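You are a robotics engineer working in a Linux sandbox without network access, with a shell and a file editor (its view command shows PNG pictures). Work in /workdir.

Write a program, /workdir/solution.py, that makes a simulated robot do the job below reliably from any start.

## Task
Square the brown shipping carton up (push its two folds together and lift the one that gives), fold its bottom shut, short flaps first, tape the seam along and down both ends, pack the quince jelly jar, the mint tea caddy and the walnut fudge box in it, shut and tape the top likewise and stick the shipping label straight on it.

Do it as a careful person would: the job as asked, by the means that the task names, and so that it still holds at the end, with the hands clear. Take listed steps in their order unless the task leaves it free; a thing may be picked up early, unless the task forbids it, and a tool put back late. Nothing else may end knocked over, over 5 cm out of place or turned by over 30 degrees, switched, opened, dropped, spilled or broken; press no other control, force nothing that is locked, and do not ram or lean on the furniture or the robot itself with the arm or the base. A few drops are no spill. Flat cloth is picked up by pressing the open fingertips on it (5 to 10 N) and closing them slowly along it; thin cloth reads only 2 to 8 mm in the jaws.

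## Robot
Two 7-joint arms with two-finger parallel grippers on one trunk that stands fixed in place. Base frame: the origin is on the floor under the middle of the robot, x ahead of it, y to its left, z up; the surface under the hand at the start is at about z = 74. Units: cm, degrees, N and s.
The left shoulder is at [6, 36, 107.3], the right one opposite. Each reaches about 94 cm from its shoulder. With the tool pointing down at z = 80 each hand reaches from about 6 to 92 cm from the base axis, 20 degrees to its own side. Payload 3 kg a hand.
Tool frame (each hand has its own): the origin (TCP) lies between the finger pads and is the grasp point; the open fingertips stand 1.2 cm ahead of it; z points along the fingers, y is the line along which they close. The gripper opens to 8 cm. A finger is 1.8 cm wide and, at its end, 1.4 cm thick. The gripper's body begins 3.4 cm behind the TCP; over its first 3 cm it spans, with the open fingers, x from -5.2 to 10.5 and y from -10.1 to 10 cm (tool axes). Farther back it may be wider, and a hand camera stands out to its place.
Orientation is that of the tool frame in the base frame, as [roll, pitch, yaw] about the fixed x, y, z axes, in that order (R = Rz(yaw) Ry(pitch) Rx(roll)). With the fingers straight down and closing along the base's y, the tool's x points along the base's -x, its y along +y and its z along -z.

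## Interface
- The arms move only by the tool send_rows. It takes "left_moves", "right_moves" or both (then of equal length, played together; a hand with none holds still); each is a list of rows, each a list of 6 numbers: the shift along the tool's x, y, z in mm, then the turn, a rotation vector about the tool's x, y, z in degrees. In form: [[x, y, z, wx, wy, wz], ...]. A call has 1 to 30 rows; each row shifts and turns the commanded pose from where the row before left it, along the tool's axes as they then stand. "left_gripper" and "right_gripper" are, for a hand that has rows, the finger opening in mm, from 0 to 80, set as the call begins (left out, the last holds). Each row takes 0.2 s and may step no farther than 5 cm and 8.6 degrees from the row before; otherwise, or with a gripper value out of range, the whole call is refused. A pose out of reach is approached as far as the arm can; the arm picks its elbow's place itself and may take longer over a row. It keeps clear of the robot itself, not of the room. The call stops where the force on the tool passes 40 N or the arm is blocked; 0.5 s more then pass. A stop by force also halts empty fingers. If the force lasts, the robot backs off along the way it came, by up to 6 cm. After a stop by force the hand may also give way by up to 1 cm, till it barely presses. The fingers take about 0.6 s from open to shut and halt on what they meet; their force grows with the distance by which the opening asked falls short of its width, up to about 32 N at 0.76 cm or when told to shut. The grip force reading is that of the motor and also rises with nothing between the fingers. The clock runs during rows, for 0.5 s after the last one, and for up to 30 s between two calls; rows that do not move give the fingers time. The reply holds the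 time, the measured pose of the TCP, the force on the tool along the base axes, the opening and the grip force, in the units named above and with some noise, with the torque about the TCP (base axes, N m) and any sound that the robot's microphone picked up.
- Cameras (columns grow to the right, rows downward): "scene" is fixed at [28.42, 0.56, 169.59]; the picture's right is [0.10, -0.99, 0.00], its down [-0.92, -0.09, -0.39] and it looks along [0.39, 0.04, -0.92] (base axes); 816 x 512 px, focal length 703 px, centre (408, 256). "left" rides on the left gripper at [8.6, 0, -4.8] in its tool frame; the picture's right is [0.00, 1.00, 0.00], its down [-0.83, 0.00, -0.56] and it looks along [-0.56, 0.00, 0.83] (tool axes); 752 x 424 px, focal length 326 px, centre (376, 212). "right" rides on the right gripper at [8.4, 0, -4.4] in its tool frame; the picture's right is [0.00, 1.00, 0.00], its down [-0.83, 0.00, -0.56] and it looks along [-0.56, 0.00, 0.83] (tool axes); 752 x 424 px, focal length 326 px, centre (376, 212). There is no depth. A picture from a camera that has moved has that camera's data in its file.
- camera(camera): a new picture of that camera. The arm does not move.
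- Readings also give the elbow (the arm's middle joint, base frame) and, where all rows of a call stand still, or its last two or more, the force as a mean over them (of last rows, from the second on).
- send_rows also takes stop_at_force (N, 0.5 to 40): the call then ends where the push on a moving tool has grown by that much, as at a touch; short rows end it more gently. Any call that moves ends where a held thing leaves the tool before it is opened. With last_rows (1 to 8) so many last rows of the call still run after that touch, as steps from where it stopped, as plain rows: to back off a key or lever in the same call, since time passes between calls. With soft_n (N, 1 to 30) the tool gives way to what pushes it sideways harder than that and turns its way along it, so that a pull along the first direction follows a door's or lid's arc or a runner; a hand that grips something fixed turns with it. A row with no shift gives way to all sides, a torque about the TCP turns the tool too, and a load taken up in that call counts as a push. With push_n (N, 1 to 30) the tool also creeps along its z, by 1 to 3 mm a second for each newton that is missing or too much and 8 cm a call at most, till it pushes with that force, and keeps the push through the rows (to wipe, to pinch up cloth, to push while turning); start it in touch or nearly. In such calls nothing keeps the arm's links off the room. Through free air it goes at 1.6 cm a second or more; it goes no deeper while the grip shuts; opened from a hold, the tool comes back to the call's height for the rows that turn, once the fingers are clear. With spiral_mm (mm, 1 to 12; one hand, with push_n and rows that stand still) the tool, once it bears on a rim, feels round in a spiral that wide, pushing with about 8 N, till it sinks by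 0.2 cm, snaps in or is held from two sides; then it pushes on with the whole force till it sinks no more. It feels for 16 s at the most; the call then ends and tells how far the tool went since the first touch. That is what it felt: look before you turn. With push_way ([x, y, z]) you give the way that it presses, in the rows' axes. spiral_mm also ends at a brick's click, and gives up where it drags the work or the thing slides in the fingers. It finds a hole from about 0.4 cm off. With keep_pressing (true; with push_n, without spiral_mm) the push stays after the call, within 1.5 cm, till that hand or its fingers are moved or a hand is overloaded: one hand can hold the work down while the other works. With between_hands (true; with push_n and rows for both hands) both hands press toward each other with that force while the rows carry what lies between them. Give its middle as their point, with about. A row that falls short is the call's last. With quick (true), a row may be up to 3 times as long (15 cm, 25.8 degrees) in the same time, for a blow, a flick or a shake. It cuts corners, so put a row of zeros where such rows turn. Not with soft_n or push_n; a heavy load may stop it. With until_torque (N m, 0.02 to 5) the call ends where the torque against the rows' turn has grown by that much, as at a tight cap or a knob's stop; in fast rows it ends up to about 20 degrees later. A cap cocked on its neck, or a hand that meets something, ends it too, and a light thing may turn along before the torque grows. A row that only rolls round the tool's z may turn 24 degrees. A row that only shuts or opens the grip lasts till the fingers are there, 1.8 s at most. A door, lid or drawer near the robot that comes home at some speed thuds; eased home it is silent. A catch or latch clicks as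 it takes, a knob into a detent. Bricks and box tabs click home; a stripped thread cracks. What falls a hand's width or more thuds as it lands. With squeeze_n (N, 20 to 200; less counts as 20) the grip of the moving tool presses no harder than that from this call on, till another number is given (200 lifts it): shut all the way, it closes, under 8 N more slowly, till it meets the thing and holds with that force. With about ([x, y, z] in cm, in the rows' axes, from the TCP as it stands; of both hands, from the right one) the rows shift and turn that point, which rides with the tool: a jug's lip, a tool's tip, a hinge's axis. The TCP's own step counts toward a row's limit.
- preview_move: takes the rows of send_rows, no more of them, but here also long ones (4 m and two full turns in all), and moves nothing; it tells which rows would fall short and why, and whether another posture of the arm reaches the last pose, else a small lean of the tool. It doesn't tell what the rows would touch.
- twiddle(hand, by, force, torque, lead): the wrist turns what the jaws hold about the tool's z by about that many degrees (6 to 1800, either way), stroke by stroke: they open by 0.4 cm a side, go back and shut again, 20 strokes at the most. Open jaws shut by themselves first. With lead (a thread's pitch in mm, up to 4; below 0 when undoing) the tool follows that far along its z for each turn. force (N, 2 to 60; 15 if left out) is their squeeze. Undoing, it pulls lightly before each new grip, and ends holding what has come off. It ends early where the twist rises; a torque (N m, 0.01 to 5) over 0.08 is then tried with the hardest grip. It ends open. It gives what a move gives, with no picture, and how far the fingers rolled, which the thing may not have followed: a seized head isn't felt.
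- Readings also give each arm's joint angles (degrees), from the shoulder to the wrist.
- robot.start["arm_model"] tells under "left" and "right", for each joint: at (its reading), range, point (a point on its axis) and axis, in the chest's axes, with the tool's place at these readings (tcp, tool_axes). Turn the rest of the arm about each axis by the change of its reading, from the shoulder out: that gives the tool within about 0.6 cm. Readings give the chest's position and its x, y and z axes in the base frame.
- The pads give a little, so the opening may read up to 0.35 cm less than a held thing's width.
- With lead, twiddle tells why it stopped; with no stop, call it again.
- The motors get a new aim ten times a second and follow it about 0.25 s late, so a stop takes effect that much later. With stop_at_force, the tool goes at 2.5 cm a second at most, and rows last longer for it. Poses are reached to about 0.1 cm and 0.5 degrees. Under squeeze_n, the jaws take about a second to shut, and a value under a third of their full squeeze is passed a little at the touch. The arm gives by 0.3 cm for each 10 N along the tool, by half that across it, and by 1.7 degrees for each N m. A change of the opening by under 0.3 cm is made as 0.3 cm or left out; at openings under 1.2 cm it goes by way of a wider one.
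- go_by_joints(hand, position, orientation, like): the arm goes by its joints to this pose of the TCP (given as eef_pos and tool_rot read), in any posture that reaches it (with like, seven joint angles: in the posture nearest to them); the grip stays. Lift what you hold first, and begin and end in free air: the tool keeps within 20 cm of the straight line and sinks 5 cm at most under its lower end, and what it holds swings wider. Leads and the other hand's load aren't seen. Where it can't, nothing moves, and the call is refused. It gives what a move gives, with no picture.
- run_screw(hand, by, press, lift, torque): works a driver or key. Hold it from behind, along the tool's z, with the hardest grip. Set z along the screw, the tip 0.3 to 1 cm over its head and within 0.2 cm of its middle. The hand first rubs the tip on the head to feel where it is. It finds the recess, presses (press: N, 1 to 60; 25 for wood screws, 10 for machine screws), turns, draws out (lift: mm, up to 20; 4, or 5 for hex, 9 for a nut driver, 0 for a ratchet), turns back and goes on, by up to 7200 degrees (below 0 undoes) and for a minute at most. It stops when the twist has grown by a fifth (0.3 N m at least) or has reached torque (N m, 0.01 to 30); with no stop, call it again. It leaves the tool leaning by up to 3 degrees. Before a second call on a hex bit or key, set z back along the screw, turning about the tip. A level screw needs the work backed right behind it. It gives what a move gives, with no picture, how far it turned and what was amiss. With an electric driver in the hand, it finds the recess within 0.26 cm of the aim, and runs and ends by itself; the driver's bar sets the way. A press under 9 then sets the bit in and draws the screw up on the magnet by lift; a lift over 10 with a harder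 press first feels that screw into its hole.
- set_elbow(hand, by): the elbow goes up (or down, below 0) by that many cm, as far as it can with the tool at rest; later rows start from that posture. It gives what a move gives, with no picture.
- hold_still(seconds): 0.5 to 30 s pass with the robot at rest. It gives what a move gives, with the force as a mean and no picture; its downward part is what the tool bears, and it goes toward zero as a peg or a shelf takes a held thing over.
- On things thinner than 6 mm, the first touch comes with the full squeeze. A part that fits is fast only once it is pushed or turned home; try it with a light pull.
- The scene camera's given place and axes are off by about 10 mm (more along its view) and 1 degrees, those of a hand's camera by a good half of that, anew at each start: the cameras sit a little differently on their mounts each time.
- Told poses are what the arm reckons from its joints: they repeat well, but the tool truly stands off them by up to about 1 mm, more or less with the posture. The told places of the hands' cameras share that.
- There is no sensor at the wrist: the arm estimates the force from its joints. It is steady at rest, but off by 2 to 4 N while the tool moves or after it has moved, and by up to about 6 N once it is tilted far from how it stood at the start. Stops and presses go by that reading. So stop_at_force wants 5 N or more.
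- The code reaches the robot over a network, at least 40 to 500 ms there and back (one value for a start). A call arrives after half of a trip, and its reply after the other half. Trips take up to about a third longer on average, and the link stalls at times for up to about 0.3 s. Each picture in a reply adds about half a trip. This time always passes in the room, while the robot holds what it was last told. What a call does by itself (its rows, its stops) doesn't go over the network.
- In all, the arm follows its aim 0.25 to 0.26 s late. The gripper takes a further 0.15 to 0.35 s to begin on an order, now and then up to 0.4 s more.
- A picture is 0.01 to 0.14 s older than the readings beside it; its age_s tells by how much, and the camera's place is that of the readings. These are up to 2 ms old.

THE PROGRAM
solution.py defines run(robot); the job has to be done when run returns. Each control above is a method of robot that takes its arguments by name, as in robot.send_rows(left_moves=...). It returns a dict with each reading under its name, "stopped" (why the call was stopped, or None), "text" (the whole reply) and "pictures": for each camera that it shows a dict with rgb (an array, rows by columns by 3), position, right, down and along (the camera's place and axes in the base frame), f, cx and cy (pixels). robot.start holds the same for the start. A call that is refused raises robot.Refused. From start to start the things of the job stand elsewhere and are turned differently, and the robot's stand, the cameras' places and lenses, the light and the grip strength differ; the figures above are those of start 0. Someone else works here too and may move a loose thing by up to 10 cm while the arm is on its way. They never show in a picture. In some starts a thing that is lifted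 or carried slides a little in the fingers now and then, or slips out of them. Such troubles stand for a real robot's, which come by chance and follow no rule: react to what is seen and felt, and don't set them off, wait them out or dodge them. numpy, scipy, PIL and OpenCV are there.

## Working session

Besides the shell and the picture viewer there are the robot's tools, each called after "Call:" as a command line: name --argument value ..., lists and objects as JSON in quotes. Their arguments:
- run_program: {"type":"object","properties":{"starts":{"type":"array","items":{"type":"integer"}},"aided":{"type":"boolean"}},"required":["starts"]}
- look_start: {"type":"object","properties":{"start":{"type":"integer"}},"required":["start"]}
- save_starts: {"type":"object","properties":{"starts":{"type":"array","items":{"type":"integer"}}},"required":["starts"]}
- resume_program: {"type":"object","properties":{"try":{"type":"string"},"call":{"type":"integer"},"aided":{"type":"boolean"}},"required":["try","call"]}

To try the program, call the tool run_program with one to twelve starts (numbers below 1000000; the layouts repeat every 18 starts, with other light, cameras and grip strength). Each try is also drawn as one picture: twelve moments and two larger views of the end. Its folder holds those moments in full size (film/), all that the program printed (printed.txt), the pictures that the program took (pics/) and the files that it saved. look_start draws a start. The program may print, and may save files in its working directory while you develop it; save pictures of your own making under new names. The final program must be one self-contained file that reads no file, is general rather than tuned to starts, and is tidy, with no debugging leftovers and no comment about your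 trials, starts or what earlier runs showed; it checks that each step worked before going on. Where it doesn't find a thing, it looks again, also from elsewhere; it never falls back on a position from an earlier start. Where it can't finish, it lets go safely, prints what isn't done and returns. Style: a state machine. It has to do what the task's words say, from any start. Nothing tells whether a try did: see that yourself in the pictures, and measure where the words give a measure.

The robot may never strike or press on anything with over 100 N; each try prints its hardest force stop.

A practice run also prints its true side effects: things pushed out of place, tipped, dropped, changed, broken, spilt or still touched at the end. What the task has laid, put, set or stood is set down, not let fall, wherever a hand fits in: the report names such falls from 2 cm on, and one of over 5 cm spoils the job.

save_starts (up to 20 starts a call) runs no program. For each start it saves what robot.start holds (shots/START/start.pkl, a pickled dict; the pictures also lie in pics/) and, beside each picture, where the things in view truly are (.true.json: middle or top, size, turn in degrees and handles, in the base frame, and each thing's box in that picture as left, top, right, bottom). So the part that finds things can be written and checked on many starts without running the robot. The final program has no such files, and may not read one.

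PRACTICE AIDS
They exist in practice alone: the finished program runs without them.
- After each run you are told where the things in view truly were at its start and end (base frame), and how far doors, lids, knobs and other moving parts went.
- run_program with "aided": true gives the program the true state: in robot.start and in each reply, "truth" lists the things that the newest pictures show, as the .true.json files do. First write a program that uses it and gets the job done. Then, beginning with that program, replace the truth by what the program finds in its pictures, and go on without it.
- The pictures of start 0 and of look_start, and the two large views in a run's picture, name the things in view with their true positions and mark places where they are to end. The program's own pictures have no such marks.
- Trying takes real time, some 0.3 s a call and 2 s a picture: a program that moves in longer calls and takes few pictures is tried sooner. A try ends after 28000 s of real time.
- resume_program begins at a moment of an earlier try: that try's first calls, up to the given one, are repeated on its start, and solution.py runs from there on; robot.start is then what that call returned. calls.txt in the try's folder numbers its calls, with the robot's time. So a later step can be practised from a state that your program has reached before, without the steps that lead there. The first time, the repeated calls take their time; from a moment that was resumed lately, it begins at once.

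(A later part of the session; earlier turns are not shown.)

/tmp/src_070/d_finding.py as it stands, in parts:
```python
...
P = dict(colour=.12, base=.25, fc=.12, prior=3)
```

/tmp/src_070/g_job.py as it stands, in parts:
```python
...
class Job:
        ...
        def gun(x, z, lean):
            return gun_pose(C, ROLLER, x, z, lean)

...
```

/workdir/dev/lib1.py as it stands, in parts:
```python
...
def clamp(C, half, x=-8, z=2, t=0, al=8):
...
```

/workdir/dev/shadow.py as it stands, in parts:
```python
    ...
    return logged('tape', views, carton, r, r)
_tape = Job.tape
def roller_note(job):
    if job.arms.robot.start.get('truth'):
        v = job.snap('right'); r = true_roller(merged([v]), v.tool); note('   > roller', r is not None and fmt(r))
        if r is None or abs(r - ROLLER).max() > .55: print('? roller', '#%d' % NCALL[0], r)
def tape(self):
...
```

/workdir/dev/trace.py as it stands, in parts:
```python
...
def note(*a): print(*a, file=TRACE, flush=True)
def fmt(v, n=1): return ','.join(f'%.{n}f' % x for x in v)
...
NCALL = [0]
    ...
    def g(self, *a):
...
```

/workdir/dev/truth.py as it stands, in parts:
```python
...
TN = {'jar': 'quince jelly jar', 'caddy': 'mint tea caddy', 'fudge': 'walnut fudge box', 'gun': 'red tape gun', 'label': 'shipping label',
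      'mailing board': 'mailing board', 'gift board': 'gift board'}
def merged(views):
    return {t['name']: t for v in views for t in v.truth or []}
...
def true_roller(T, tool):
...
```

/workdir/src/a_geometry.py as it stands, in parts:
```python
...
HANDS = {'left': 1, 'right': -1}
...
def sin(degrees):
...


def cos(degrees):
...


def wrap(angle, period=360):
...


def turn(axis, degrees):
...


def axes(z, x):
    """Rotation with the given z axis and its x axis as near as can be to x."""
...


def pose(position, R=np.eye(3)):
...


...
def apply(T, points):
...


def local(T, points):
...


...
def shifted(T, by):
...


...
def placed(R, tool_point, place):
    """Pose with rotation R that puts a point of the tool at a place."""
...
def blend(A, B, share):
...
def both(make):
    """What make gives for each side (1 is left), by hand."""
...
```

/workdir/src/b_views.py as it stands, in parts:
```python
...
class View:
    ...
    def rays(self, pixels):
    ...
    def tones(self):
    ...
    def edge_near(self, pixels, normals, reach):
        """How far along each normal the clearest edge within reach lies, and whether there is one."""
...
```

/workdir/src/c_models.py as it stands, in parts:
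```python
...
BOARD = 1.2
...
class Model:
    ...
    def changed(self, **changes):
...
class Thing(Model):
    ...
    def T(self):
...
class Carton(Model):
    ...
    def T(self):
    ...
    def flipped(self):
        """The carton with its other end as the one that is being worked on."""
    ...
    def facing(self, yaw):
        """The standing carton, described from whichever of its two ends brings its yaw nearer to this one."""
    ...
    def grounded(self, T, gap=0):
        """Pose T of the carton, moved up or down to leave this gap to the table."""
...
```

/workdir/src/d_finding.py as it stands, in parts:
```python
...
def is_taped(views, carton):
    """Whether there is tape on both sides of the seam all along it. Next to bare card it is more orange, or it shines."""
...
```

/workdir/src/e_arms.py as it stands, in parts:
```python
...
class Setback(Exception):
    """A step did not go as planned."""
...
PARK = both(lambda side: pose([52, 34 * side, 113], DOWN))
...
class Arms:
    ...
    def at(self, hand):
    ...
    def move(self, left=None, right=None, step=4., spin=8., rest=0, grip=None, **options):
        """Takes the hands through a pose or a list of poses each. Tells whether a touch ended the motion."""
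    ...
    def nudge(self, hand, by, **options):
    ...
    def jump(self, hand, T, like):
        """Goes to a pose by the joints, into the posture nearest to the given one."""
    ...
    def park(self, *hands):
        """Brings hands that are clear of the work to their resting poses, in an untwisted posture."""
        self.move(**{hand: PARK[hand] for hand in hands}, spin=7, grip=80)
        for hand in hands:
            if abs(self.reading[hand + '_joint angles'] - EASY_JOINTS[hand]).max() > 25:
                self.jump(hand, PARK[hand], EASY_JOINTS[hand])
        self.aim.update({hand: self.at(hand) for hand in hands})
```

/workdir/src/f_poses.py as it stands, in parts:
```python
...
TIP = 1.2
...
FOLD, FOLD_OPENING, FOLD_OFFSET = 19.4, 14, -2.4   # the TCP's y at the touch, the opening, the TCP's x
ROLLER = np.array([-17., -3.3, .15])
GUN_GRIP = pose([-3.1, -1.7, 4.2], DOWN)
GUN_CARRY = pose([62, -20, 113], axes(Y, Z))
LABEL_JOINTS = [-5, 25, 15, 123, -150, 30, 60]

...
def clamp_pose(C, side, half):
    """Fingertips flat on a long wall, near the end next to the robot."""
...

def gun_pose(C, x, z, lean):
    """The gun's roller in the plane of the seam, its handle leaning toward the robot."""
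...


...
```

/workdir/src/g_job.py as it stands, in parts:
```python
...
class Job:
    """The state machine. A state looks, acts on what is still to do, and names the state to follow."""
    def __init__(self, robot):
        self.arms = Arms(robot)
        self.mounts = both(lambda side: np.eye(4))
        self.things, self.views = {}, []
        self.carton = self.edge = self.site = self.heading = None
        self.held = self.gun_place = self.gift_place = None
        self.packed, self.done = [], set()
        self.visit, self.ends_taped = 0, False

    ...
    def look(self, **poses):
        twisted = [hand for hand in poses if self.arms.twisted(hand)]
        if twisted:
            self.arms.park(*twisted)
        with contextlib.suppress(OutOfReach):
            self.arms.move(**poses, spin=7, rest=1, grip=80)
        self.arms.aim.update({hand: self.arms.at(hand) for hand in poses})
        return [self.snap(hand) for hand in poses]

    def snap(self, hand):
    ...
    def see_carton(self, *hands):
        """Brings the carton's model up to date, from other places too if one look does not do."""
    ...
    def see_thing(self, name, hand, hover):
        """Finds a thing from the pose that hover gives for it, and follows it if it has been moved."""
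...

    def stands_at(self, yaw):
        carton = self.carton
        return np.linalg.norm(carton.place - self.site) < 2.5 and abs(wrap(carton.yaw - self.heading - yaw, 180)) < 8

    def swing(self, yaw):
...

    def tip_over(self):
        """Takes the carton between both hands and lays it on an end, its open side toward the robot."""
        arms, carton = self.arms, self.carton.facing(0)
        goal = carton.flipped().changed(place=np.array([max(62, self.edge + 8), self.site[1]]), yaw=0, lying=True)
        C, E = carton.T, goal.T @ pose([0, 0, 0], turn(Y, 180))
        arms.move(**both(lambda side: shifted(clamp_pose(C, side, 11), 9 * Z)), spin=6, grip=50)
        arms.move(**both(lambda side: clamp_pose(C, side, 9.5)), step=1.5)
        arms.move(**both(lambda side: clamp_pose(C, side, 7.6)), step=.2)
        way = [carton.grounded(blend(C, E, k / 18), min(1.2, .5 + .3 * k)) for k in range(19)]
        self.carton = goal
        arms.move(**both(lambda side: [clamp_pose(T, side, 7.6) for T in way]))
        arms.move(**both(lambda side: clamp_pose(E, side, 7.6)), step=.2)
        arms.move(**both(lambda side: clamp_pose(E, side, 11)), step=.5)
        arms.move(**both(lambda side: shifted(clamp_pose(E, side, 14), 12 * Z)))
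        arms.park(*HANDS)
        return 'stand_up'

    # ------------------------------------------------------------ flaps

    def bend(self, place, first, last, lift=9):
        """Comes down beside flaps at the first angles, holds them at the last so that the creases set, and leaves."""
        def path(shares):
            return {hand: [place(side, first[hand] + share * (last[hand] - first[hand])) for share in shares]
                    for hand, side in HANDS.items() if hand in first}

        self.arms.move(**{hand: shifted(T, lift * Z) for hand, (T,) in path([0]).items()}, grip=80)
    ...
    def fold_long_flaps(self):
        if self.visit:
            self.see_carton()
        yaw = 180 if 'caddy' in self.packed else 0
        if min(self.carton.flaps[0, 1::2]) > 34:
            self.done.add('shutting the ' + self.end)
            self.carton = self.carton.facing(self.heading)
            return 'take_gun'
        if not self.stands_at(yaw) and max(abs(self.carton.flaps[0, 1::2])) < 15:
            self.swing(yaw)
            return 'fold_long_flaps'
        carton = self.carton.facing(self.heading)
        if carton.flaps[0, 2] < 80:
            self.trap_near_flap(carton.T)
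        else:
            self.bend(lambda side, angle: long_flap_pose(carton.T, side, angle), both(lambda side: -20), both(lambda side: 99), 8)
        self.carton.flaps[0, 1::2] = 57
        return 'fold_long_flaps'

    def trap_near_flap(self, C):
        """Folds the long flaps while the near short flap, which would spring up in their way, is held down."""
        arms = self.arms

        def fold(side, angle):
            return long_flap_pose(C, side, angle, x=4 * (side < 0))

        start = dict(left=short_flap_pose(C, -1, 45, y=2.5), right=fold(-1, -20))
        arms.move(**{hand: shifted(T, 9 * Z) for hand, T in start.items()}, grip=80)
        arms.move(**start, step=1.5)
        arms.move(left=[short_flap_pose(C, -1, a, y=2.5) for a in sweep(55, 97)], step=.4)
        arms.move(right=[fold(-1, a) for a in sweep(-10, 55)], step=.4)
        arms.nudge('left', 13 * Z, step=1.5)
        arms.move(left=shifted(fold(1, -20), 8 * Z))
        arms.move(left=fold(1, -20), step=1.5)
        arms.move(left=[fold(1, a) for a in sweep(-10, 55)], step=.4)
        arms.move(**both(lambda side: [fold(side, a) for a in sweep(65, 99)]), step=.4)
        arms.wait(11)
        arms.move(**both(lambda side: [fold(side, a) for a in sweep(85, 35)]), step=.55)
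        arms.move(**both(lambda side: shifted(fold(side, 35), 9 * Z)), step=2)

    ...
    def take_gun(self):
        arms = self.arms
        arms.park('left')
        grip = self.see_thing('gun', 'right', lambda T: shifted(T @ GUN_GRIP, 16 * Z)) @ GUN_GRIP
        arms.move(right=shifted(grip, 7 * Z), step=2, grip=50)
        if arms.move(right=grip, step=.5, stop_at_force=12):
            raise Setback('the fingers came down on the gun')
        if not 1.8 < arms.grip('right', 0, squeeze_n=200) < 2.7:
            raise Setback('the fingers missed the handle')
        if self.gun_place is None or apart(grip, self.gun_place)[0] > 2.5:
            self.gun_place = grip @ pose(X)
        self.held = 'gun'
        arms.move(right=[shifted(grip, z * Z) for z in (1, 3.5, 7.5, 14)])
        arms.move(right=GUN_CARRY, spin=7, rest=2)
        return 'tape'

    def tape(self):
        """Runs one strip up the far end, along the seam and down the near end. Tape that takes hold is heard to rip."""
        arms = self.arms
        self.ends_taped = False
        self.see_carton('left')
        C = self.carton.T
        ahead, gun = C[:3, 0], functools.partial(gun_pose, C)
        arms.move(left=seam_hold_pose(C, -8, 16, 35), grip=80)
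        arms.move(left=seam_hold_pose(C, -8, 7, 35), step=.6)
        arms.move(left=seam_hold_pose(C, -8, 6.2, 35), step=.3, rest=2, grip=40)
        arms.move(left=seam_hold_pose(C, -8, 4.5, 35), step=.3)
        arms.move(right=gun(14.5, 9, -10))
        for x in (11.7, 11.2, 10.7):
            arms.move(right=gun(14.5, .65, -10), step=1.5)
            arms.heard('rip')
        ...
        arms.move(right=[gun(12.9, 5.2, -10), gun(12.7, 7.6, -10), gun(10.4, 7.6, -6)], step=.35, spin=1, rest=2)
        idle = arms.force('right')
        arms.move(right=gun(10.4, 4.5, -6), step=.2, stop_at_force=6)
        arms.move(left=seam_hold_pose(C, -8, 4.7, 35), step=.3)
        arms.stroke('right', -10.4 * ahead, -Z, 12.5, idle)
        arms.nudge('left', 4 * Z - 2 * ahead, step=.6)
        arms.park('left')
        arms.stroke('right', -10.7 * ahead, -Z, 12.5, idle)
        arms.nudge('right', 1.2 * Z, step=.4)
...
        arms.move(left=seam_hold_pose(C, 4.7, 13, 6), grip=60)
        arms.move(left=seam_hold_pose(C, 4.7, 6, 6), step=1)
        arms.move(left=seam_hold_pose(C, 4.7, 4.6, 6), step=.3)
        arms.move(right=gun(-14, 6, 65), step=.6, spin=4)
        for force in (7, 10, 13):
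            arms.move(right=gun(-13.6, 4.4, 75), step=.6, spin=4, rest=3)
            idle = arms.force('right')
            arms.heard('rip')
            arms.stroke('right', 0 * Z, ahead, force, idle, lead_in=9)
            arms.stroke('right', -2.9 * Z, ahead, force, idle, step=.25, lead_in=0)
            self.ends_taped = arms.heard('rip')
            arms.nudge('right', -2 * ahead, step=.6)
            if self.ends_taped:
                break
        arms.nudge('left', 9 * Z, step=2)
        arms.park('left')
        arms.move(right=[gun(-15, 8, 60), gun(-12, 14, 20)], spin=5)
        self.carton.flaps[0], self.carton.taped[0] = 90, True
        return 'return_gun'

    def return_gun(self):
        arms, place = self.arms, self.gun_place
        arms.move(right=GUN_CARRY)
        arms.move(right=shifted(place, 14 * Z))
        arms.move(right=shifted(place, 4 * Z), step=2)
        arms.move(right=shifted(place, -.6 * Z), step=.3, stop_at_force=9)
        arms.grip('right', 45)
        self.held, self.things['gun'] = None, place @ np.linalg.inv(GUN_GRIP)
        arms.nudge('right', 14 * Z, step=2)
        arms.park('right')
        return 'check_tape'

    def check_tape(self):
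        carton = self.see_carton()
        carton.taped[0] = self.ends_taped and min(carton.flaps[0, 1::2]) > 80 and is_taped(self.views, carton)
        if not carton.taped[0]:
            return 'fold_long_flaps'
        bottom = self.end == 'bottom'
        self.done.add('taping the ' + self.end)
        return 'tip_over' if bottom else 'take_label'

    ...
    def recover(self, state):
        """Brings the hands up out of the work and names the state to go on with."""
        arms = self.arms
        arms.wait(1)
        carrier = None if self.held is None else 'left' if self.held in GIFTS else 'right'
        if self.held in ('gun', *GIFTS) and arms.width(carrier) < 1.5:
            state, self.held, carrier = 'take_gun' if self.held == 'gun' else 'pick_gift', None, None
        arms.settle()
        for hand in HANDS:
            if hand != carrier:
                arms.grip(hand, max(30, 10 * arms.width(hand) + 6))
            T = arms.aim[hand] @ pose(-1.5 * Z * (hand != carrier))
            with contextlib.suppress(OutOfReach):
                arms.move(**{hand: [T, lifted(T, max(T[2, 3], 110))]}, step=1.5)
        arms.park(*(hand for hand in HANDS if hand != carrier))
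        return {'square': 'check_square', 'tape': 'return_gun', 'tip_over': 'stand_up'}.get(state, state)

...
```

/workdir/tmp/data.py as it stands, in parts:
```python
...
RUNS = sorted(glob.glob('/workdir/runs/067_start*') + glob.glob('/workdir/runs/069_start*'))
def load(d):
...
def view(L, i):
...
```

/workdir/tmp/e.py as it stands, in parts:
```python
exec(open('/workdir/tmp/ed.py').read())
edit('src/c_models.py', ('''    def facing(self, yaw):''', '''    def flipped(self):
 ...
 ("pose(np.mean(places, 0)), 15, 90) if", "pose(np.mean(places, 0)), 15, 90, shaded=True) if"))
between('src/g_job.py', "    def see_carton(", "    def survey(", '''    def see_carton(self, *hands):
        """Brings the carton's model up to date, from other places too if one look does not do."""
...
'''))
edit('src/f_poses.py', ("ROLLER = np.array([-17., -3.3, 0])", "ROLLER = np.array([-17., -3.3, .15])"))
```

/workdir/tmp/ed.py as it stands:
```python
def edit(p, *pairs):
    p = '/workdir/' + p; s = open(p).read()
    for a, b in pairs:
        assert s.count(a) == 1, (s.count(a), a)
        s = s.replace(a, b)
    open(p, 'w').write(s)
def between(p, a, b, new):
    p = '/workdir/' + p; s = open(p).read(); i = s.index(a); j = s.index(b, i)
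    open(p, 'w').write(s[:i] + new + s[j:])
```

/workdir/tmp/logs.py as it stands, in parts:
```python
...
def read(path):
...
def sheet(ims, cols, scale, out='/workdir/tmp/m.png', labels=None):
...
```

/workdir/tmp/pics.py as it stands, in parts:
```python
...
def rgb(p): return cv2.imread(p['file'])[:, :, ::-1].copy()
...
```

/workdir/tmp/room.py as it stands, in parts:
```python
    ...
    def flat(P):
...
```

```bash
cd /workdir; sort -k2 -n /tmp/mem.log | tail -1; awk '/#11[5-9] |#12[0-6] /' runs/072_start39/trace.txt | cut -c1-190; echo; awk '/ #11[0-9] | #12[0-6] /' runs/072_start37/trace.txt | tail -12 | cut -c1-150; echo; sed -n '/== take_gun 0/,/== return_gun 1/p' runs/072_start38/trace.txt | grep -v "tape:12[45]" | cut -c1-150 | head -60
```

```text
14:22:09 2011 21
 #115 322s tape:1251  R 75.0,-1.3,110.8 F0,5,-5 w2.21 q9,38,5,82,94,77,65 e-31 
 #116 324s tape:1253  R 75.0,-1.3,109.9 F1,5,-2 w2.21 q9,38,6,83,94,77,65 e-31 rip STOP stopped in row 8 (right hand): the force on the tool changed by as much as was asked; the commanded po
 #117 326s tape:1254  L 51.8,-1.4,93.3 F0,-2,12 w4.00 q13,15,28,128,-74,29,103 e29 
 #118 332s tape:1255  R 64.6,-1.3,109.9 F1,5,5 w2.21 q8,21,8,108,98,77,55 e-32 rip rip rip 
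 #119 334s tape:1256  L 49.7,-1.3,96.8 F-2,-1,0 w4.00 q12,8,30,132,-65,29,97 e30 
 #120 337s tape:1257  L 52.0,34.0,112.9 F-0,-2,-0 w8.00 q5,-17,-2,129,-1,69,3 e36 
 #121 344s tape:1258  R 54.0,-1.4,109.8 F0,5,4 w2.21 q8,6,10,129,102,76,50 e-33 rip rip rip 
 #122 345s tape:1259  R 54.0,-1.4,110.8 F-0,5,-4 w2.21 q8,5,10,129,102,76,50 e-33 
 #123 348s tape:1260  R 47.4,-1.3,110.5 F-1,4,-0 w2.21 q10,-4,12,141,106,77,25 e-33 STOP stopped in row 13 (right hand): the force on the tool passed its limit at 41 N (the readings are from
 #124 350s recover:1413  L 52.0,34.1,112.9 F-0,-1,0 w8.00 q5,-17,-2,129,-1,69,3 e36 R 47.4,-1.3,110.5 F0,4,0 w2.21 q10,-4,12,141,106,77,25 e-33 
 #125 352s recover:1420  L 52.0,34.1,112.9 F-0,-1,0 w8.00 q5,-17,-2,129,-1,69,3 e36 
 #126 353s recover:1423  L 52.0,34.0,114.4 F-1,-2,0 w8.00 q5,-18,-2,127,-1,71,3 e36 

 #115 324s tape:1255  R 68.9,-6.8,109.9 F-3,4,7 w2.21 q5,23,5,106,98,76,56 e-33 rip rip rip 
 #116 327s tape:1256  L 54.1,-5.2,96.9 F-1,-2,-4 w4.00 q42,14,-1,123,-57,23,84 e26 
 #117 330s tape:1257  L 52.1,34.0,112.9 F-0,-1,-3 w8.00 q24,-18,-20,128,-6,69,8 e40 
 #118 333s tape:1257 JUMP L 52.0,34.0,113.0 F1,-2,-1 w8.00 q-1,-17,3,129,1,69,2 e36 
 #119 340s tape:1258  R 58.4,-5.8,109.9 F-3,4,8 w2.21 q6,8,8,127,103,76,50 e-34 rip rip rip 
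 #120 341s tape:1259  R 58.4,-5.7,110.8 F-3,5,0 w2.21 q6,7,8,127,103,76,50 e-34 
 #121 348s tape:1260  R 41.4,-4.1,106.0 F-2,5,1 w2.23 q10,-11,12,156,114,76,-18 e-34 
 #122 350s tape:1260  R 38.5,-3.8,105.0 F-4,5,-0 w2.21 q11,-14,14,160,117,76,-29 e-34 
 #123 353s tape:1261  L 69.4,-6.6,101.0 F-0,-2,-2 w6.00 q24,42,15,68,-14,66,36 e23 
 #124 355s tape:1262  L 69.3,-6.7,94.0 F-1,-1,-1 w6.00 q25,45,14,73,-15,58,37 e22 
 #125 356s tape:1263  L 69.4,-6.7,93.1 F-4,-0,6 w6.00 q25,46,14,73,-15,58,37 e22 
 #126 359s tape:1264  R 36.1,-3.6,102.5 F-3,5,0 w2.21 q12,-13,15,164,120,78,-39 e-34 

== take_gun 0 after call 92
 #93 248s take_gun:1215  L 52.0,34.0,113.0 F-0,-0,0 w8.00 q12,-18,-9,128,-2,69,5 e38 
 #94 250s look:920  R 65.6,-47.4,94.1 F1,3,1 w7.97 q3,19,-14,114,6,48,-7 e-37 
   > gun 68.9,-46.1,74.0 y-6.4 sh0.90 col0.67  TRUE 69.0,-46.0 y-8.0 t0
 #96 252s take_gun:1217  R 65.5,-47.3,85.2 F-1,2,0 w4.97 q3,29,-14,115,11,38,-12 e-37 
 #97 256s take_gun:1218  R 65.6,-47.4,78.2 F1,1,0 w4.97 q1,37,-11,113,13,31,-13 e-37 
 #98 258s take_gun:1220  R 65.6,-47.4,78.2 F1,1,0 w2.20 q1,37,-11,113,13,31,-13 e-37 
 #99 260s take_gun:1225  R 65.6,-47.4,92.2 F0,-0,-5 w2.20 q4,21,-15,114,7,46,-9 e-37 
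 #100 264s take_gun:1226  R 62.0,-20.0,112.9 F-3,-1,-4 w2.20 q-4,12,-2,117,87,95,51 e-37 
   > roller -16.9,-3.3,6.3
== tape 0 after call 101
 #102 266s look:920  L 55.1,9.3,115.7 F2,-1,0 w8.00 q27,-3,1,110,2,69,-34 e33 
   > carton ST 63.7,-5.9 y-5.2 s88 89,51,92,51/0,0,0,0 sh0.73 t0  TRUE ST 63.8,-5.9 y-5.7 s88 92,53,93,53/0,0,0,0
 #104 269s tape:1236  L 55.9,-5.2,104.3 F0,-0,1 w8.00 q36,9,6,119,-46,30,72 e28 
 #105 273s tape:1237  L 55.9,-5.3,95.5 F-1,-1,4 w8.00 q38,18,2,120,-59,23,86 e25 
 #106 274s tape:1238  L 55.9,-5.2,94.8 F-0,-1,5 w3.95 q38,19,1,120,-61,22,87 e25 
 #107 276s tape:1239  L 55.9,-5.3,93.4 F-1,1,9 w3.85 q39,20,0,119,-63,21,90 e24 
!! SETBACK tape the tape did not take hold on the far end
== recover 0 after call 118
 #119 305s recover:1413  L 55.8,-5.3,93.4 F-2,0,11 w3.85 q39,20,0,119,-63,21,90 e24 R 84.0,-7.9,111.7 F-2,0,-4 w2.20 q6,51,2,60,93,78,79 e-33 
 #120 308s recover:1420  L 55.8,-5.5,94.0 F-0,1,5 w4.35 q39,20,0,119,-63,21,90 e24 
 #121 311s recover:1423  L 55.1,-5.1,109.4 F-0,-2,0 w4.40 q36,4,7,119,-39,34,65 e29 
 #122 312s recover:1423  R 84.0,-7.9,111.7 F-2,-1,-4 w2.20 q6,51,2,60,93,78,79 e-33 
 #123 315s recover:1424  L 52.2,34.0,112.5 F1,-1,1 w8.00 q23,-18,-19,128,-6,69,8 e39 
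== return_gun 0 after call 123
 #124 317s return_gun:1283  R 61.9,-19.9,112.9 F-2,-1,-4 w2.20 q-5,12,-0,118,86,94,50 e-37 
 #125 321s return_gun:1284  R 64.7,-47.2,92.0 F-0,1,-5 w2.20 q3,20,-14,116,7,45,-9 e-37 
 #126 322s return_gun:1285  R 64.7,-47.3,82.2 F1,2,-3 w2.20 q1,31,-11,117,11,33,-12 e-37 
 #127 326s return_gun:1286  R 64.7,-47.3,78.4 F-0,1,-2 w2.20 q-0,36,-10,116,12,30,-12 e-38 STOP stopped in row 15 (right hand): the force on the tool 
 #128 328s return_gun:1287  R 64.7,-47.2,78.4 F-0,2,-0 w4.50 q-0,36,-10,116,12,30,-12 e-38 
 #129 330s return_gun:1289  R 64.7,-47.2,92.4 F2,1,-1 w4.50 q2,19,-14,117,6,44,-8 e-37 
 #130 332s return_gun:1290  R 52.0,-34.0,113.0 F1,2,-0 w8.00 q10,-17,-7,128,-2,69,4 e-37 
== check_tape 0 after call 130
 #131 335s look:920  L 55.0,9.4,115.8 F-0,-0,1 w8.00 q38,-3,-10,110,2,69,-33 e33 R 55.1,-21.2,115.8 F2,0,-2 w8.00 q22,-11,-6,119,3,69,-45 e-36 
   > carton ST 52.8,-7.7 y-19.8 s88 91,52,93,50/0,0,0,0 sh0.73 t1  TRUE ST 52.8,-7.7 y-20.1 s88 91,53,93,51/0,1,0,1
== fold_long_flaps 3 after call 133
 #134 338s look:920  L 44.1,7.7,115.7 F0,-0,1 w8.00 q40,-18,-4,126,1,67,-24 e38 R 44.1,-23.0,115.7 F0,2,2 w8.00 q22,-30,-3,137,1,70,-42 e-40 
   > carton ST 52.7,-7.7 y-20.0 s89 92,52,92,50/0,0,0,0 sh0.70 t1  TRUE ST 52.8,-7.6 y-20.1 s88 91,53,93,51/0,1,0,1
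== take_gun 1 after call 136
 #137 341s take_gun:1215  L 52.0,34.0,113.1 F1,-1,1 w8.00 q20,-18,-16,128,-5,69,6 e39 
 #138 344s look:920  R 64.7,-47.3,94.3 F-1,-0,-0 w8.00 q4,18,-15,116,6,47,-9 e-37 
   > gun 68.8,-46.0,74.0 y-6.1 sh0.89 col0.67  TRUE 68.8,-45.9 y-6.0 t0
 #140 346s take_gun:1217  R 65.6,-47.3,85.3 F2,1,-1 w5.00 q4,29,-15,115,11,38,-12 e-37 
 #141 349s take_gun:1218  R 65.5,-47.4,78.3 F1,1,-0 w5.00 q2,37,-12,113,14,31,-14 e-37 
 #142 352s take_gun:1220  R 65.5,-47.4,78.3 F-0,1,2 w2.20 q2,37,-12,113,14,31,-14 e-37 
 #143 353s take_gun:1225  R 65.5,-47.4,92.2 F1,2,-6 w2.20 q4,21,-16,114,8,46,-9 e-37 
 #144 358s take_gun:1226  R 62.1,-19.9,113.0 F-2,-1,-4 w2.20 q-3,12,-2,118,87,95,50 e-37 
   > roller -17.1,-3.3,2.3
== tape 1 after call 145
 #146 361s look:920  L 44.0,7.8,115.7 F1,-2,0 w8.00 q41,-18,-4,126,0,67,-24 e38 
   > carton ST 52.7,-7.6 y-20.0 s88 92,51,92,50/0,0,0,0 sh0.66 t0  TRUE ST 52.8,-7.7 y-20.1 s88 91,53,93,51/0,0,0,1
 #148 363s tape:1236  L 45.2,-5.0,104.2 F-0,-1,1 w8.00 q26,-4,20,137,-43,20,63 e31 
 #149 367s tape:1237  L 45.2,-5.0,95.4 F1,-1,5 w8.00 q26,8,17,135,-73,16,90 e29 
 #150 368s tape:1238  L 45.2,-5.0,94.7 F0,-0,7 w3.95 q26,9,17,134,-76,15,93 e28 
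 #151 370s tape:1239  L 45.1,-5.0,93.2 F-2,-0,13 w3.88 q26,11,16,134,-80,16,97 e28 
!! SETBACK tape the tape did not take hold on the far end
== recover 1 after call 162
 #163 398s recover:1413  L 45.2,-5.0,93.2 F-1,1,11 w3.90 q26,11,16,134,-80,16,97 e28 R 72.0,-14.7,111.8 F-1,0,-4 w2.20 q3,18,1,110,105,70,59 e-35 
 #164 401s recover:1420  L 45.1,-5.0,93.7 F0,0,6 w4.40 q26,10,17,134,-78,15,95 e28 
 #165 404s recover:1423  L 44.5,-4.7,109.5 F0,-0,0 w4.47 q30,-10,17,137,-30,25,52 e33 
```

```bash
cd /workdir && for s in 37 38 39 40 42 43 47 48 49 52; do echo $s $(grep "> roller" runs/072_start$s/trace.txt | sed 's/.*roller //; s/,-3.3//'); done; python3 tmp/fk.py '072*' | head -8
```

```text
37 -17.0,0.5 -16.9,0.7 -17.0,0.3 -17.1,0.4
38 -16.9,6.3 -17.1,2.3 -16.9,6.4 -16.9,6.5 -17.0,0.5
39 -17.0,0.1 -17.1,0.2 -17.0,0.1 -17.1,0.3 -17.1,0.3
40 -17.1,0.2 -17.2,0.3 -17.3,0.1 -17.1,0.2 -17.2,0.2
42 -17.2,0.2 -17.2,0.2 -17.1,0.3 -16.9,0.2 -17.1,0.2
43 -16.9,0.4 -17.0,0.3 -17.0,-0.2 -17.0,0.2 -17.1,0.3
47 -16.9,0.2 -17.0,0.1 -17.0,-0.4 -17.0,0.3 -17.1,0.3
48 -16.9,0.8 -16.7,1.5 -16.8,0.6 -16.6,0.7
49 -17.1,0.3 -17.3,0.3 -17.0,0.4 -17.1,0.5
52 -16.9,0.3 -17.0,-0.2 -16.9,0.4 -17.0,0.0
tape arms.move(left=seam_hold_pose(C, 4.7, 4.6, 6), step=.3) | 1.7 fore gun 47 376 | med 2.6
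tape arms.move(left=seam_hold_pose(C, 4.7, 6, 6), step=1) | 2.1 fore hand 52 324 | med 2.9
stick_label arms.move(right=label_pose(F, -10, 18, 48)) | 2.4 hand wrist 52 360 | med 7.6
swing self.arms.move(**{hand: shifted(self.carton.T @ grip, 7 * Z)}, grip=55 | 3.1 hand hand 43 76 | med 16.6
tape arms.move(right=gun(-14, 6, 65), step=.6, spin=4) | 3.5 fore gun 38 302 | med 5.6
tape arms.move(left=seam_hold_pose(C, -8, 16, 35), grip=80) | 3.6 hand hand 43 154 | med 9.3
stick_label arms.move(right=[label_pose(F, x, z, 48) for x, z in ((-8, 2), (-10, 5 | 3.8 hand fore 52 359 | med 8.2
stick_label arms.move(right=label_pose(F, -2.4, 12, 62), step=1.5) | 4.0 hand fore 52 356 | med 7.3
```

```bash
cd /workdir && cat > tmp/tgun.py <<'E'
exec(open('/workdir/tmp/data.py').read())
ims, labels = [], []
for s, ks in ((38, (0, 1, 4)), (48, (0, 1)), (39, (0,)), (47, (2,)), (52, (0,)), (43, (0,))):
    L = load(f'072_start{s}'); P = [p for p in L['pictures'] if p['state'] in ('tape', 'take_gun', 'return_gun') and p['hand'] == 'right' and p['width'] < 3]
    for k in ks:
        p = P[k]; g = [t for t in p['truth'] if t['name'] == TN['gun']][0]; c, h = local(p['tool'], g['centre']), local(p['tool'], g['handles'][0])
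        th = np.degrees(np.arctan2(c[2] - h[2], h[0] - c[0])); print(s, k, c.round(1), h.round(1), round(th, 1))
        ims.append(rgb(p)); labels.append(f'{s} {th:.1f}')
sheet(ims, 3, .55, labels=labels)
E
python3 tmp/tgun.py
```

```text
38 0 [-3.   1.7  1.4] [ 5.8 -0.  -1.7] 19.4
38 1 [-3.2  1.7  0.6] [ 6.1 -0.  -0.5] 6.2
38 4 [-3.1  1.7  0.2] [ 6.2 -0.   0.1] 0.6
48 0 [-3.   1.7  0.4] [ 6.3 -0.1  0.2] 1.0
48 1 [-2.8  1.7  0.5] [ 6.5  0.  -0.1] 3.4
39 0 [-3.1  1.7  0. ] [6.2 0.  0. ] -0.1
47 2 [-3.1  1.7 -0. ] [6.3 0.1 0.3] -1.9
52 0 [-3.   1.8  0.1] [ 6.3 -0.   0.1] 0.3
43 0 [-3.   1.7  0.1] [6.3 0.  0.1] 0.4
```

View /workdir/tmp/m.png

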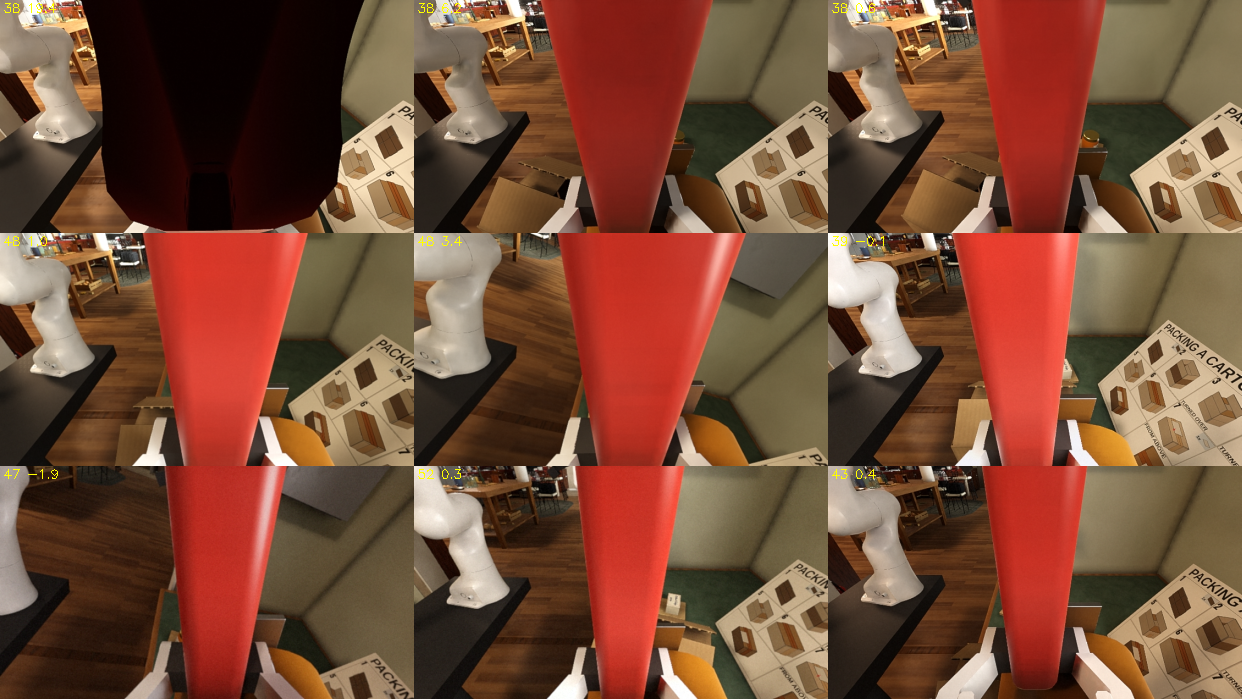

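```bash
cd /workdir && cat >> src/d_finding.py <<'E'


def find_sag(view, tool):
    """By how many degrees the nose of the held gun has turned away from the hand, or None if its handle is not made out.

    The handle runs close by the hand's camera, and its two edges meet in the direction in which it points.
    """
    rows, middle = np.arange(10, int(.7 * view.size[1]), 6), int(view.centre[0])
    redness = view.tones[rows, :, 0] - view.tones[rows, :, 1]
    rise, shares, planes = np.gradient(redness, axis=1), np.linspace(0, 1, len(rows)), []
    for side in (1, -1):
        tops, bottoms = np.meshgrid(middle - side * np.arange(0, 300), middle - side * np.arange(0, 200), indexing='ij')
        score = sum(np.minimum(side * line, .15)[np.int32(tops + share * (bottoms - tops) + .5)] for line, share in zip(rise, shares))
        top, bottom = tops.flat[score.argmax()], bottoms.flat[score.argmax()]
        pixels = np.column_stack([top + shares * (bottom - top), rows])
        offsets, met = view.edge_near(pixels, np.tile([1., 0], (len(rows), 1)), 2)
        if score.max() < .04 * len(rows) or met.mean() < .7:
            return None
        slope, start = np.polyfit(rows[met], (pixels[:, 0] + offsets)[met], 1)
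        planes.append(np.cross(*view.rays([(start, 0), (start + slope, 1)])))
    x, _, z = np.cross(*planes) @ view.T[:3, :3].T @ tool[:3, :3]
    return math.degrees(math.atan(-z / x))
E
cat > tmp/tgun.py <<'E'
exec(open('/workdir/tmp/data.py').read())
E = []
for d in RUNS + sorted(glob.glob('/workdir/runs/072_start*')):
    L = load(d); s = d[-7:]
    for i, p in enumerate(L['pictures']):
        g = [t for t in p['truth'] or [] if t['name'] == TN['gun']]
        if p['hand'] != 'right' or not 1.5 < p['width'] < 3 or not g: continue
        c, h = local(p['tool'], g[0]['centre']), local(p['tool'], g[0]['handles'][0]); th = np.degrees(np.arctan2(c[2] - h[2], h[0] - c[0]))
        t = time.time(); a = find_sag(view(L, i), p['tool']); t = time.time() - t; r = true_roller({TN['gun']: g[0]}, p['tool'])[2] - .15
        s += ' | %.1f %s' % (th, 'None' if a is None else '%.1f' % a)
        if a is not None and th < 12: E.append((a - th, r - 17 * sin(a), r))
    print(s)
print(np.mean(E, 0), np.std(E, 0), t)
E
OMP_NUM_THREADS=1 python3 tmp/tgun.py
```

```text
_start0 | 0.0 -0.0 | 0.6 -0.5
_start2
_start6 | 0.0 -0.8 | -0.0 0.0
_start9 | -0.6 0.0 | -0.0 -0.5
start19 | -0.7 -0.8 | -0.1 0.2
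start21 | -0.1 -0.3 | 0.2 0.0
start22 | 0.5 1.7 | 0.3 1.0
start23 | -0.0 0.3 | 0.0 -0.2
start25 | -0.7 -1.0 | -0.1 -0.6
start26 | -0.5 None | -0.1 None
start28 | 0.4 -0.2 | 0.0 -0.2
start32 | -0.0 0.2 | 0.6 -0.1
start33 | 0.6 -0.1 | 0.6 0.3
start35 | 0.2 -0.5 | -0.2 0.0
start37 | 0.6 0.5 | 1.2 -0.2 | -0.1 0.3 | 0.1 0.0
start38 | 19.4 None | 6.2 5.4 | 19.4 None | 19.8 None | 0.6 0.5
start39 | -0.1 -0.0 | -0.3 0.0 | -0.3 -0.0 | -0.0 0.2 | 0.0 0.3
start40 | 0.0 -0.2 | -0.0 0.4 | -0.5 -0.0 | 0.1 0.4 | -0.2 -0.1
start42 | -0.1 -0.4 | -0.1 -0.5 | -0.1 -0.1 | -0.0 -0.3 | -0.1 -0.4
start43 | 0.4 -0.6 | 0.2 -0.9 | -1.2 -1.5 | -0.0 -0.7 | 0.3 -0.6
start47 | -0.2 -0.8 | -0.3 -1.1 | -1.9 -2.5 | 0.3 -1.2 | 0.3 -0.7
start48 | 1.0 0.7 | 3.4 2.9 | 0.6 0.3 | 0.9 None
start49 | 0.4 0.1 | 0.1 -0.5 | 0.3 0.5 | 0.5 -0.1
start52 | 0.3 -1.6 | -1.5 -1.9 | 0.5 -1.2 | -0.6 -0.4
[-0.28859817  0.22054328  0.18500153] [0.57305513 0.18715809 0.33841299] 0.034212350845336914
```

```bash
cd /workdir && cat > /tmp/t.py <<'E'
exec(open('/workdir/tmp/data.py').read())
ims = []
for d, k in (('069_start26', 0), ('069_start26', 1), ('072_start48', 3), ('072_start52', 0)):
    L = load(d); i = [i for i, p in enumerate(L['pictures']) if p['hand'] == 'right' and 1.5 < p['width'] < 3][k]; v = view(L, i)
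    ims += [v.rgb, np.dstack([np.uint8(np.clip((v.tones[..., 0] - v.tones[..., 1]) * 140, 0, 255))] * 3)]
sheet(ims, 4, .42)
E
python3 /tmp/t.py
```

```text
(no output)
```

View /workdir/tmp/m.png

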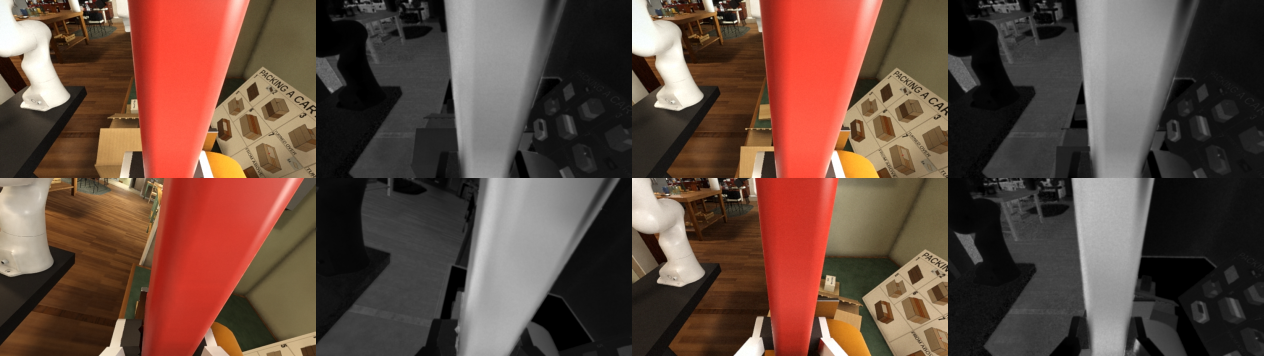

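```bash
cd /workdir && python3 - <<'E'
exec(open('/workdir/tmp/ed.py').read())
s = open('/workdir/src/d_finding.py').read(); i = s.index("    rows, middle = np.arange(10")
open('/workdir/src/d_finding.py', 'w').write(s[:i] + '''    rows, middle = np.arange(10, int(.7 * view.size[1]), 6), int(view.centre[0])
    rise, shares, planes = np.gradient(view.tones[rows], axis=1), np.linspace(0, 1, len(rows)), []
    for side in (1, -1):
        edges = np.clip(np.minimum(np.linalg.norm(rise, axis=2), 4 * side * (rise[..., 0] - rise[..., 1])), 0, .15)
        tops, bottoms = np.meshgrid(middle - side * np.arange(-80, middle), middle - side * np.arange(-50, 200))
        score = sum(line[np.int32(tops + share * (bottoms - tops) + .5)] for line, share in zip(edges, shares)) / len(rows)
        top, bottom = tops.flat[score.argmax()], bottoms.flat[score.argmax()]
        pixels = np.column_stack([top + shares * (bottom - top), rows])
        offsets, met = view.edge_near(pixels, np.tile([1., 0], (len(rows), 1)), 2)
        if score.max() < .07 or met.mean() < .7:
            return None
        SC.append(score.max())
        slope, start = np.polyfit(rows[met], (pixels[:, 0] + offsets)[met], 1)
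        planes.append(np.cross(*view.rays([(start, 0), (start + slope, 1)])))
    x, _, z = np.cross(*planes) @ view.T[:3, :3].T @ tool[:3, :3]
    return math.degrees(math.atan(-z / x))
''')
E
sed -i 's/^E = \[\]/E = []; SC = []/; s/^print(np.mean(E, 0).*/print(np.mean(E, 0), np.std(E, 0), abs(np.array(E)).max(0), t, np.sort(SC)[:6])/' tmp/tgun.py; OMP_NUM_THREADS=1 python3 tmp/tgun.py | grep "None\|\[\|t26\|t48"; sed -i '/SC.append/d' src/d_finding.py
```

```text
start26 | -0.5 -0.8 | -0.1 -0.4
start38 | 19.4 None | 6.2 5.8 | 19.4 None | 19.8 None | 0.6 0.4
start48 | 1.0 0.5 | 3.4 2.9 | 0.6 0.2 | 0.9 -0.0
[-0.28349599  0.22106724  0.18623641] [0.52910896 0.17808327 0.33440601] [1.95957398 0.70965039 2.11069394] 0.04922175407409668 [0.07775064 0.0961886  0.11941865 0.12776959 0.13075534 0.13231818]
```

```bash
cd /workdir && cat > /tmp/e3.py <<'E'
exec(open('/workdir/tmp/ed.py').read())
edit('src/d_finding.py', ("score.max() < .07", "score.max() < .06"))
edit('src/e_arms.py', ('''        self.move(**{hand: PARK[hand] for hand in hands}, spin=7, grip=80)
''', '''        with contextlib.suppress(OutOfReach):
            self.move(**{hand: PARK[hand] for hand in hands}, spin=7, grip=80)
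'''))
edit('src/f_poses.py', ("ROLLER = np.array([-17., -3.3, .15])", "ROLLER = np.array([-17., -3.3, .2])"),
  ("GUN_CARRY = pose([62, -20, 113], axes(Y, Z))\n", "GUN_CARRY = pose([62, -20, 117], axes(Y, Z))\nGUN_JOINTS = [0, 10, -5, 115, 88, 95, 50]\n"),
  ('''def gun_pose(C, x, z, lean):
    """The gun's roller in the plane of the seam, its handle leaning toward the robot."""
    return C @ placed(turn(Y, -lean) @ axes(Y, Z), ROLLER, [x, 0, z])
''', '''def gun_pose(C, sag, x, z, lean):
    """The gun's roller in the plane of the seam, its handle leaning toward the robot."""
    return C @ placed(turn(Y, -lean) @ axes(Y, Z), ROLLER - ROLLER[0] * sin(sag) * Z, [x, 0, z])


def prod_pose(depth):
    """The left fingertips facing the side of the carried gun, this far ahead of the right hand's TCP."""
    return placed(axes(-cos(20) * Y - sin(20) * Z, Z), TIP * Z, apply(GUN_CARRY, [-PROD, 1, depth]))
'''), ("GUN_GRIP = ", "PROD = 8.                                          # from the grip to where a sagging gun is pushed back\nGUN_GRIP = "))
edit('src/g_job.py', ("self.visit, self.ends_taped = 0, False", "self.visit, self.sag, self.ends_taped = 0, 0., False"),
 ('''        arms.move(right=GUN_CARRY, spin=7, rest=2)
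        return 'tape'
''', '''        return 'align_gun'

    def align_gun(self):
        """Measures how the gun sits in the fingers. If its nose has sagged, the other hand pushes it back."""
        arms, depth = self.arms, GUN_GRIP[2, 3] - BOARD
        arms.move(right=GUN_CARRY, spin=7, rest=2)
        for pushes in range(4):
            sag = find_sag(self.snap('right'), arms.at('right'))
            if pushes == 3 or sag is not None and sag < 2.5:
                break
            if pushes and sag is not None:
                depth -= PROD * sin(min(sag, 6))
            arms.move(left=prod_pose(12), spin=7, grip=10)
            arms.move(left=prod_pose(depth), step=.3, rest=2, stop_at_force=18)
            arms.move(left=prod_pose(12), step=2)
        if pushes:
            arms.park('left')
        if sag is None or abs(sag) > 5:
            raise Setback('the gun does not sit straight in the fingers')
        self.sag = sag
        return 'tape'
'''), ("functools.partial(gun_pose, C)", "functools.partial(gun_pose, C, self.sag)"),
 ('''        arms.nudge('right', 1.2 * Z, step=.4)
        arms.move(right=gun(-12.4, 7.3, 60), step=.6, spin=4)
''', '''        self.carton.flaps[0], self.carton.taped[0] = 90, True
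        arms.nudge('right', 1.2 * Z, step=.4)
        arms.move(right=[gun(-11.2, 6.8, 15), gun(-11.7, 7.1, 32), gun(-12, 7.4, 46), gun(-12.4, 7.3, 60)], step=.6, spin=4)
'''), ('''        self.carton.flaps[0], self.carton.taped[0] = 90, True
        return 'return_gun'
''', '''        return 'return_gun'
'''), ('''        arms.move(right=GUN_CARRY)
        arms.move(right=shifted(place, 14 * Z))
''', '''        try:
            arms.move(right=GUN_CARRY)
        except OutOfReach:
            arms.jump('right', GUN_CARRY, GUN_JOINTS)
        arms.move(right=shifted(place, 14 * Z))
'''), ('''        carton.taped[0] = self.ends_taped and min(carton.flaps[0, 1::2]) > 80 and is_taped(self.views, carton)
        if not carton.taped[0]:
            return 'fold_long_flaps'
''', '''        carton.taped[0] = carton.taped[0] and is_taped(self.views, carton)
        if not (carton.taped[0] and self.ends_taped):
            return 'fold_long_flaps'
'''), ('''        arms = self.arms
        self.ends_taped = False
        self.see_carton('left')
''', '''        arms = self.arms
        self.see_carton('left')
        if not self.stands_at(0, 2):
            return 'return_gun'
'''), ('''        arms = self.arms
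        arms.park('left')
        grip = self.see_thing('gun\'''', '''        arms, self.ends_taped = self.arms, False
        arms.park('left')
        grip = self.see_thing('gun\''''),
 ('''    def stands_at(self, yaw):
        carton = self.carton
        return np.linalg.norm(carton.place - self.site) < 2.5 and abs(wrap(carton.yaw - self.heading - yaw, 180)) < 8
''', '''    def stands_at(self, yaw, leeway=1):
        off, turned = np.linalg.norm(self.carton.place - self.site), abs(wrap(self.carton.yaw - self.heading - yaw, 180))
        return not self.carton.lying and off < 2.5 * leeway and turned < 8 * leeway
'''), ('''            self.carton = self.carton.facing(self.heading)
            return 'take_gun'
''', '''            self.carton = self.carton.facing(self.heading)
            return 'take_gun' if self.stands_at(0, 1.5) else 'slide_back'
'''), ("'tape': 'return_gun',", "'align_gun': 'return_gun', 'tape': 'return_gun', 'slide_back': 'fold_long_flaps',\n                "),
 ("                 'tip_over': 'stand_up'}", "                'tip_over': 'stand_up'}"))
between('src/g_job.py', "    def tip_over(self):", "    # ------------------------------------------------------------ flaps", '''    def clamp(self, way):
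        """Takes the carton between both hands and leads it through these poses."""
        arms = self.arms
        arms.move(**both(lambda side: shifted(clamp_pose(way[0], side, 11), 9 * Z)), spin=6, grip=50)
        arms.move(**both(lambda side: clamp_pose(way[0], side, 9.5)), step=1.5)
        arms.move(**both(lambda side: clamp_pose(way[0], side, 7.6)), step=.2)
        arms.move(**both(lambda side: [clamp_pose(T, side, 7.6) for T in way[1:-1]]))
        arms.move(**both(lambda side: clamp_pose(way[-1], side, 7.6)), step=.2)
        arms.move(**both(lambda side: clamp_pose(way[-1], side, 11)), step=.5)
        arms.move(**both(lambda side: shifted(clamp_pose(way[-1], side, 14), 12 * Z)))
        arms.park(*HANDS)

    def slide_back(self):
        """Brings the shut carton back to the work site."""
        goal = self.carton.changed(place=self.site.copy(), yaw=self.heading)
        self.clamp([blend(self.carton.T, goal.T, k / 20) for k in range(21)])
        self.carton = goal
        return 'fold_long_flaps'

    def tip_over(self):
        """Lays the carton on an end, its open side toward the robot."""
        carton = self.carton.facing(0)
        self.carton = carton.flipped().changed(place=np.array([max(62, self.edge + 8), self.site[1]]), yaw=0, lying=True)
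        C, E = carton.T, self.carton.T @ pose([0, 0, 0], turn(Y, 180))
        self.clamp([C] + [carton.grounded(blend(C, E, k / 18), min(1.2, .5 + .3 * k)) for k in range(19)] + [E])
        return 'stand_up'

''')
edit('dev/shadow.py', ("r is not None and fmt(r))", "r is not None and fmt(r), 'sag %.1f' % job.sag)"), ("abs(r - ROLLER).max() > .55", "abs(r - ROLLER - (17 * sin(job.sag) + .2) * Z).max() > .65"),
  ("_tape = Job.tape\n", '''_tape, _fs = Job.tape, find_sag
def find_sag(view, tool):
    s = _fs(view, tool); r = true_roller(merged([view]), tool); note('   > sag', s, r is not None and fmt(r))
    if s is None or abs(s) > 2.5: print('sag', s and round(s, 1), '#%d' % NCALL[0])
    return s
'''))
E
python3 /tmp/e3.py && python3 build.py shadow --until tip_over --resume 072_start38 92 && grep -n "slide_back" src/g_job.py | cut -c1-150
```

```text
shadow 1692 lines
211:    def slide_back(self):
267:            return 'take_gun' if self.stands_at(0, 1.5) else 'slide_back'
571:        return {'square': 'check_square', 'align_gun': 'return_gun', 'tape': 'return_gun', 'slide_back': 'fold_long_flaps',
```

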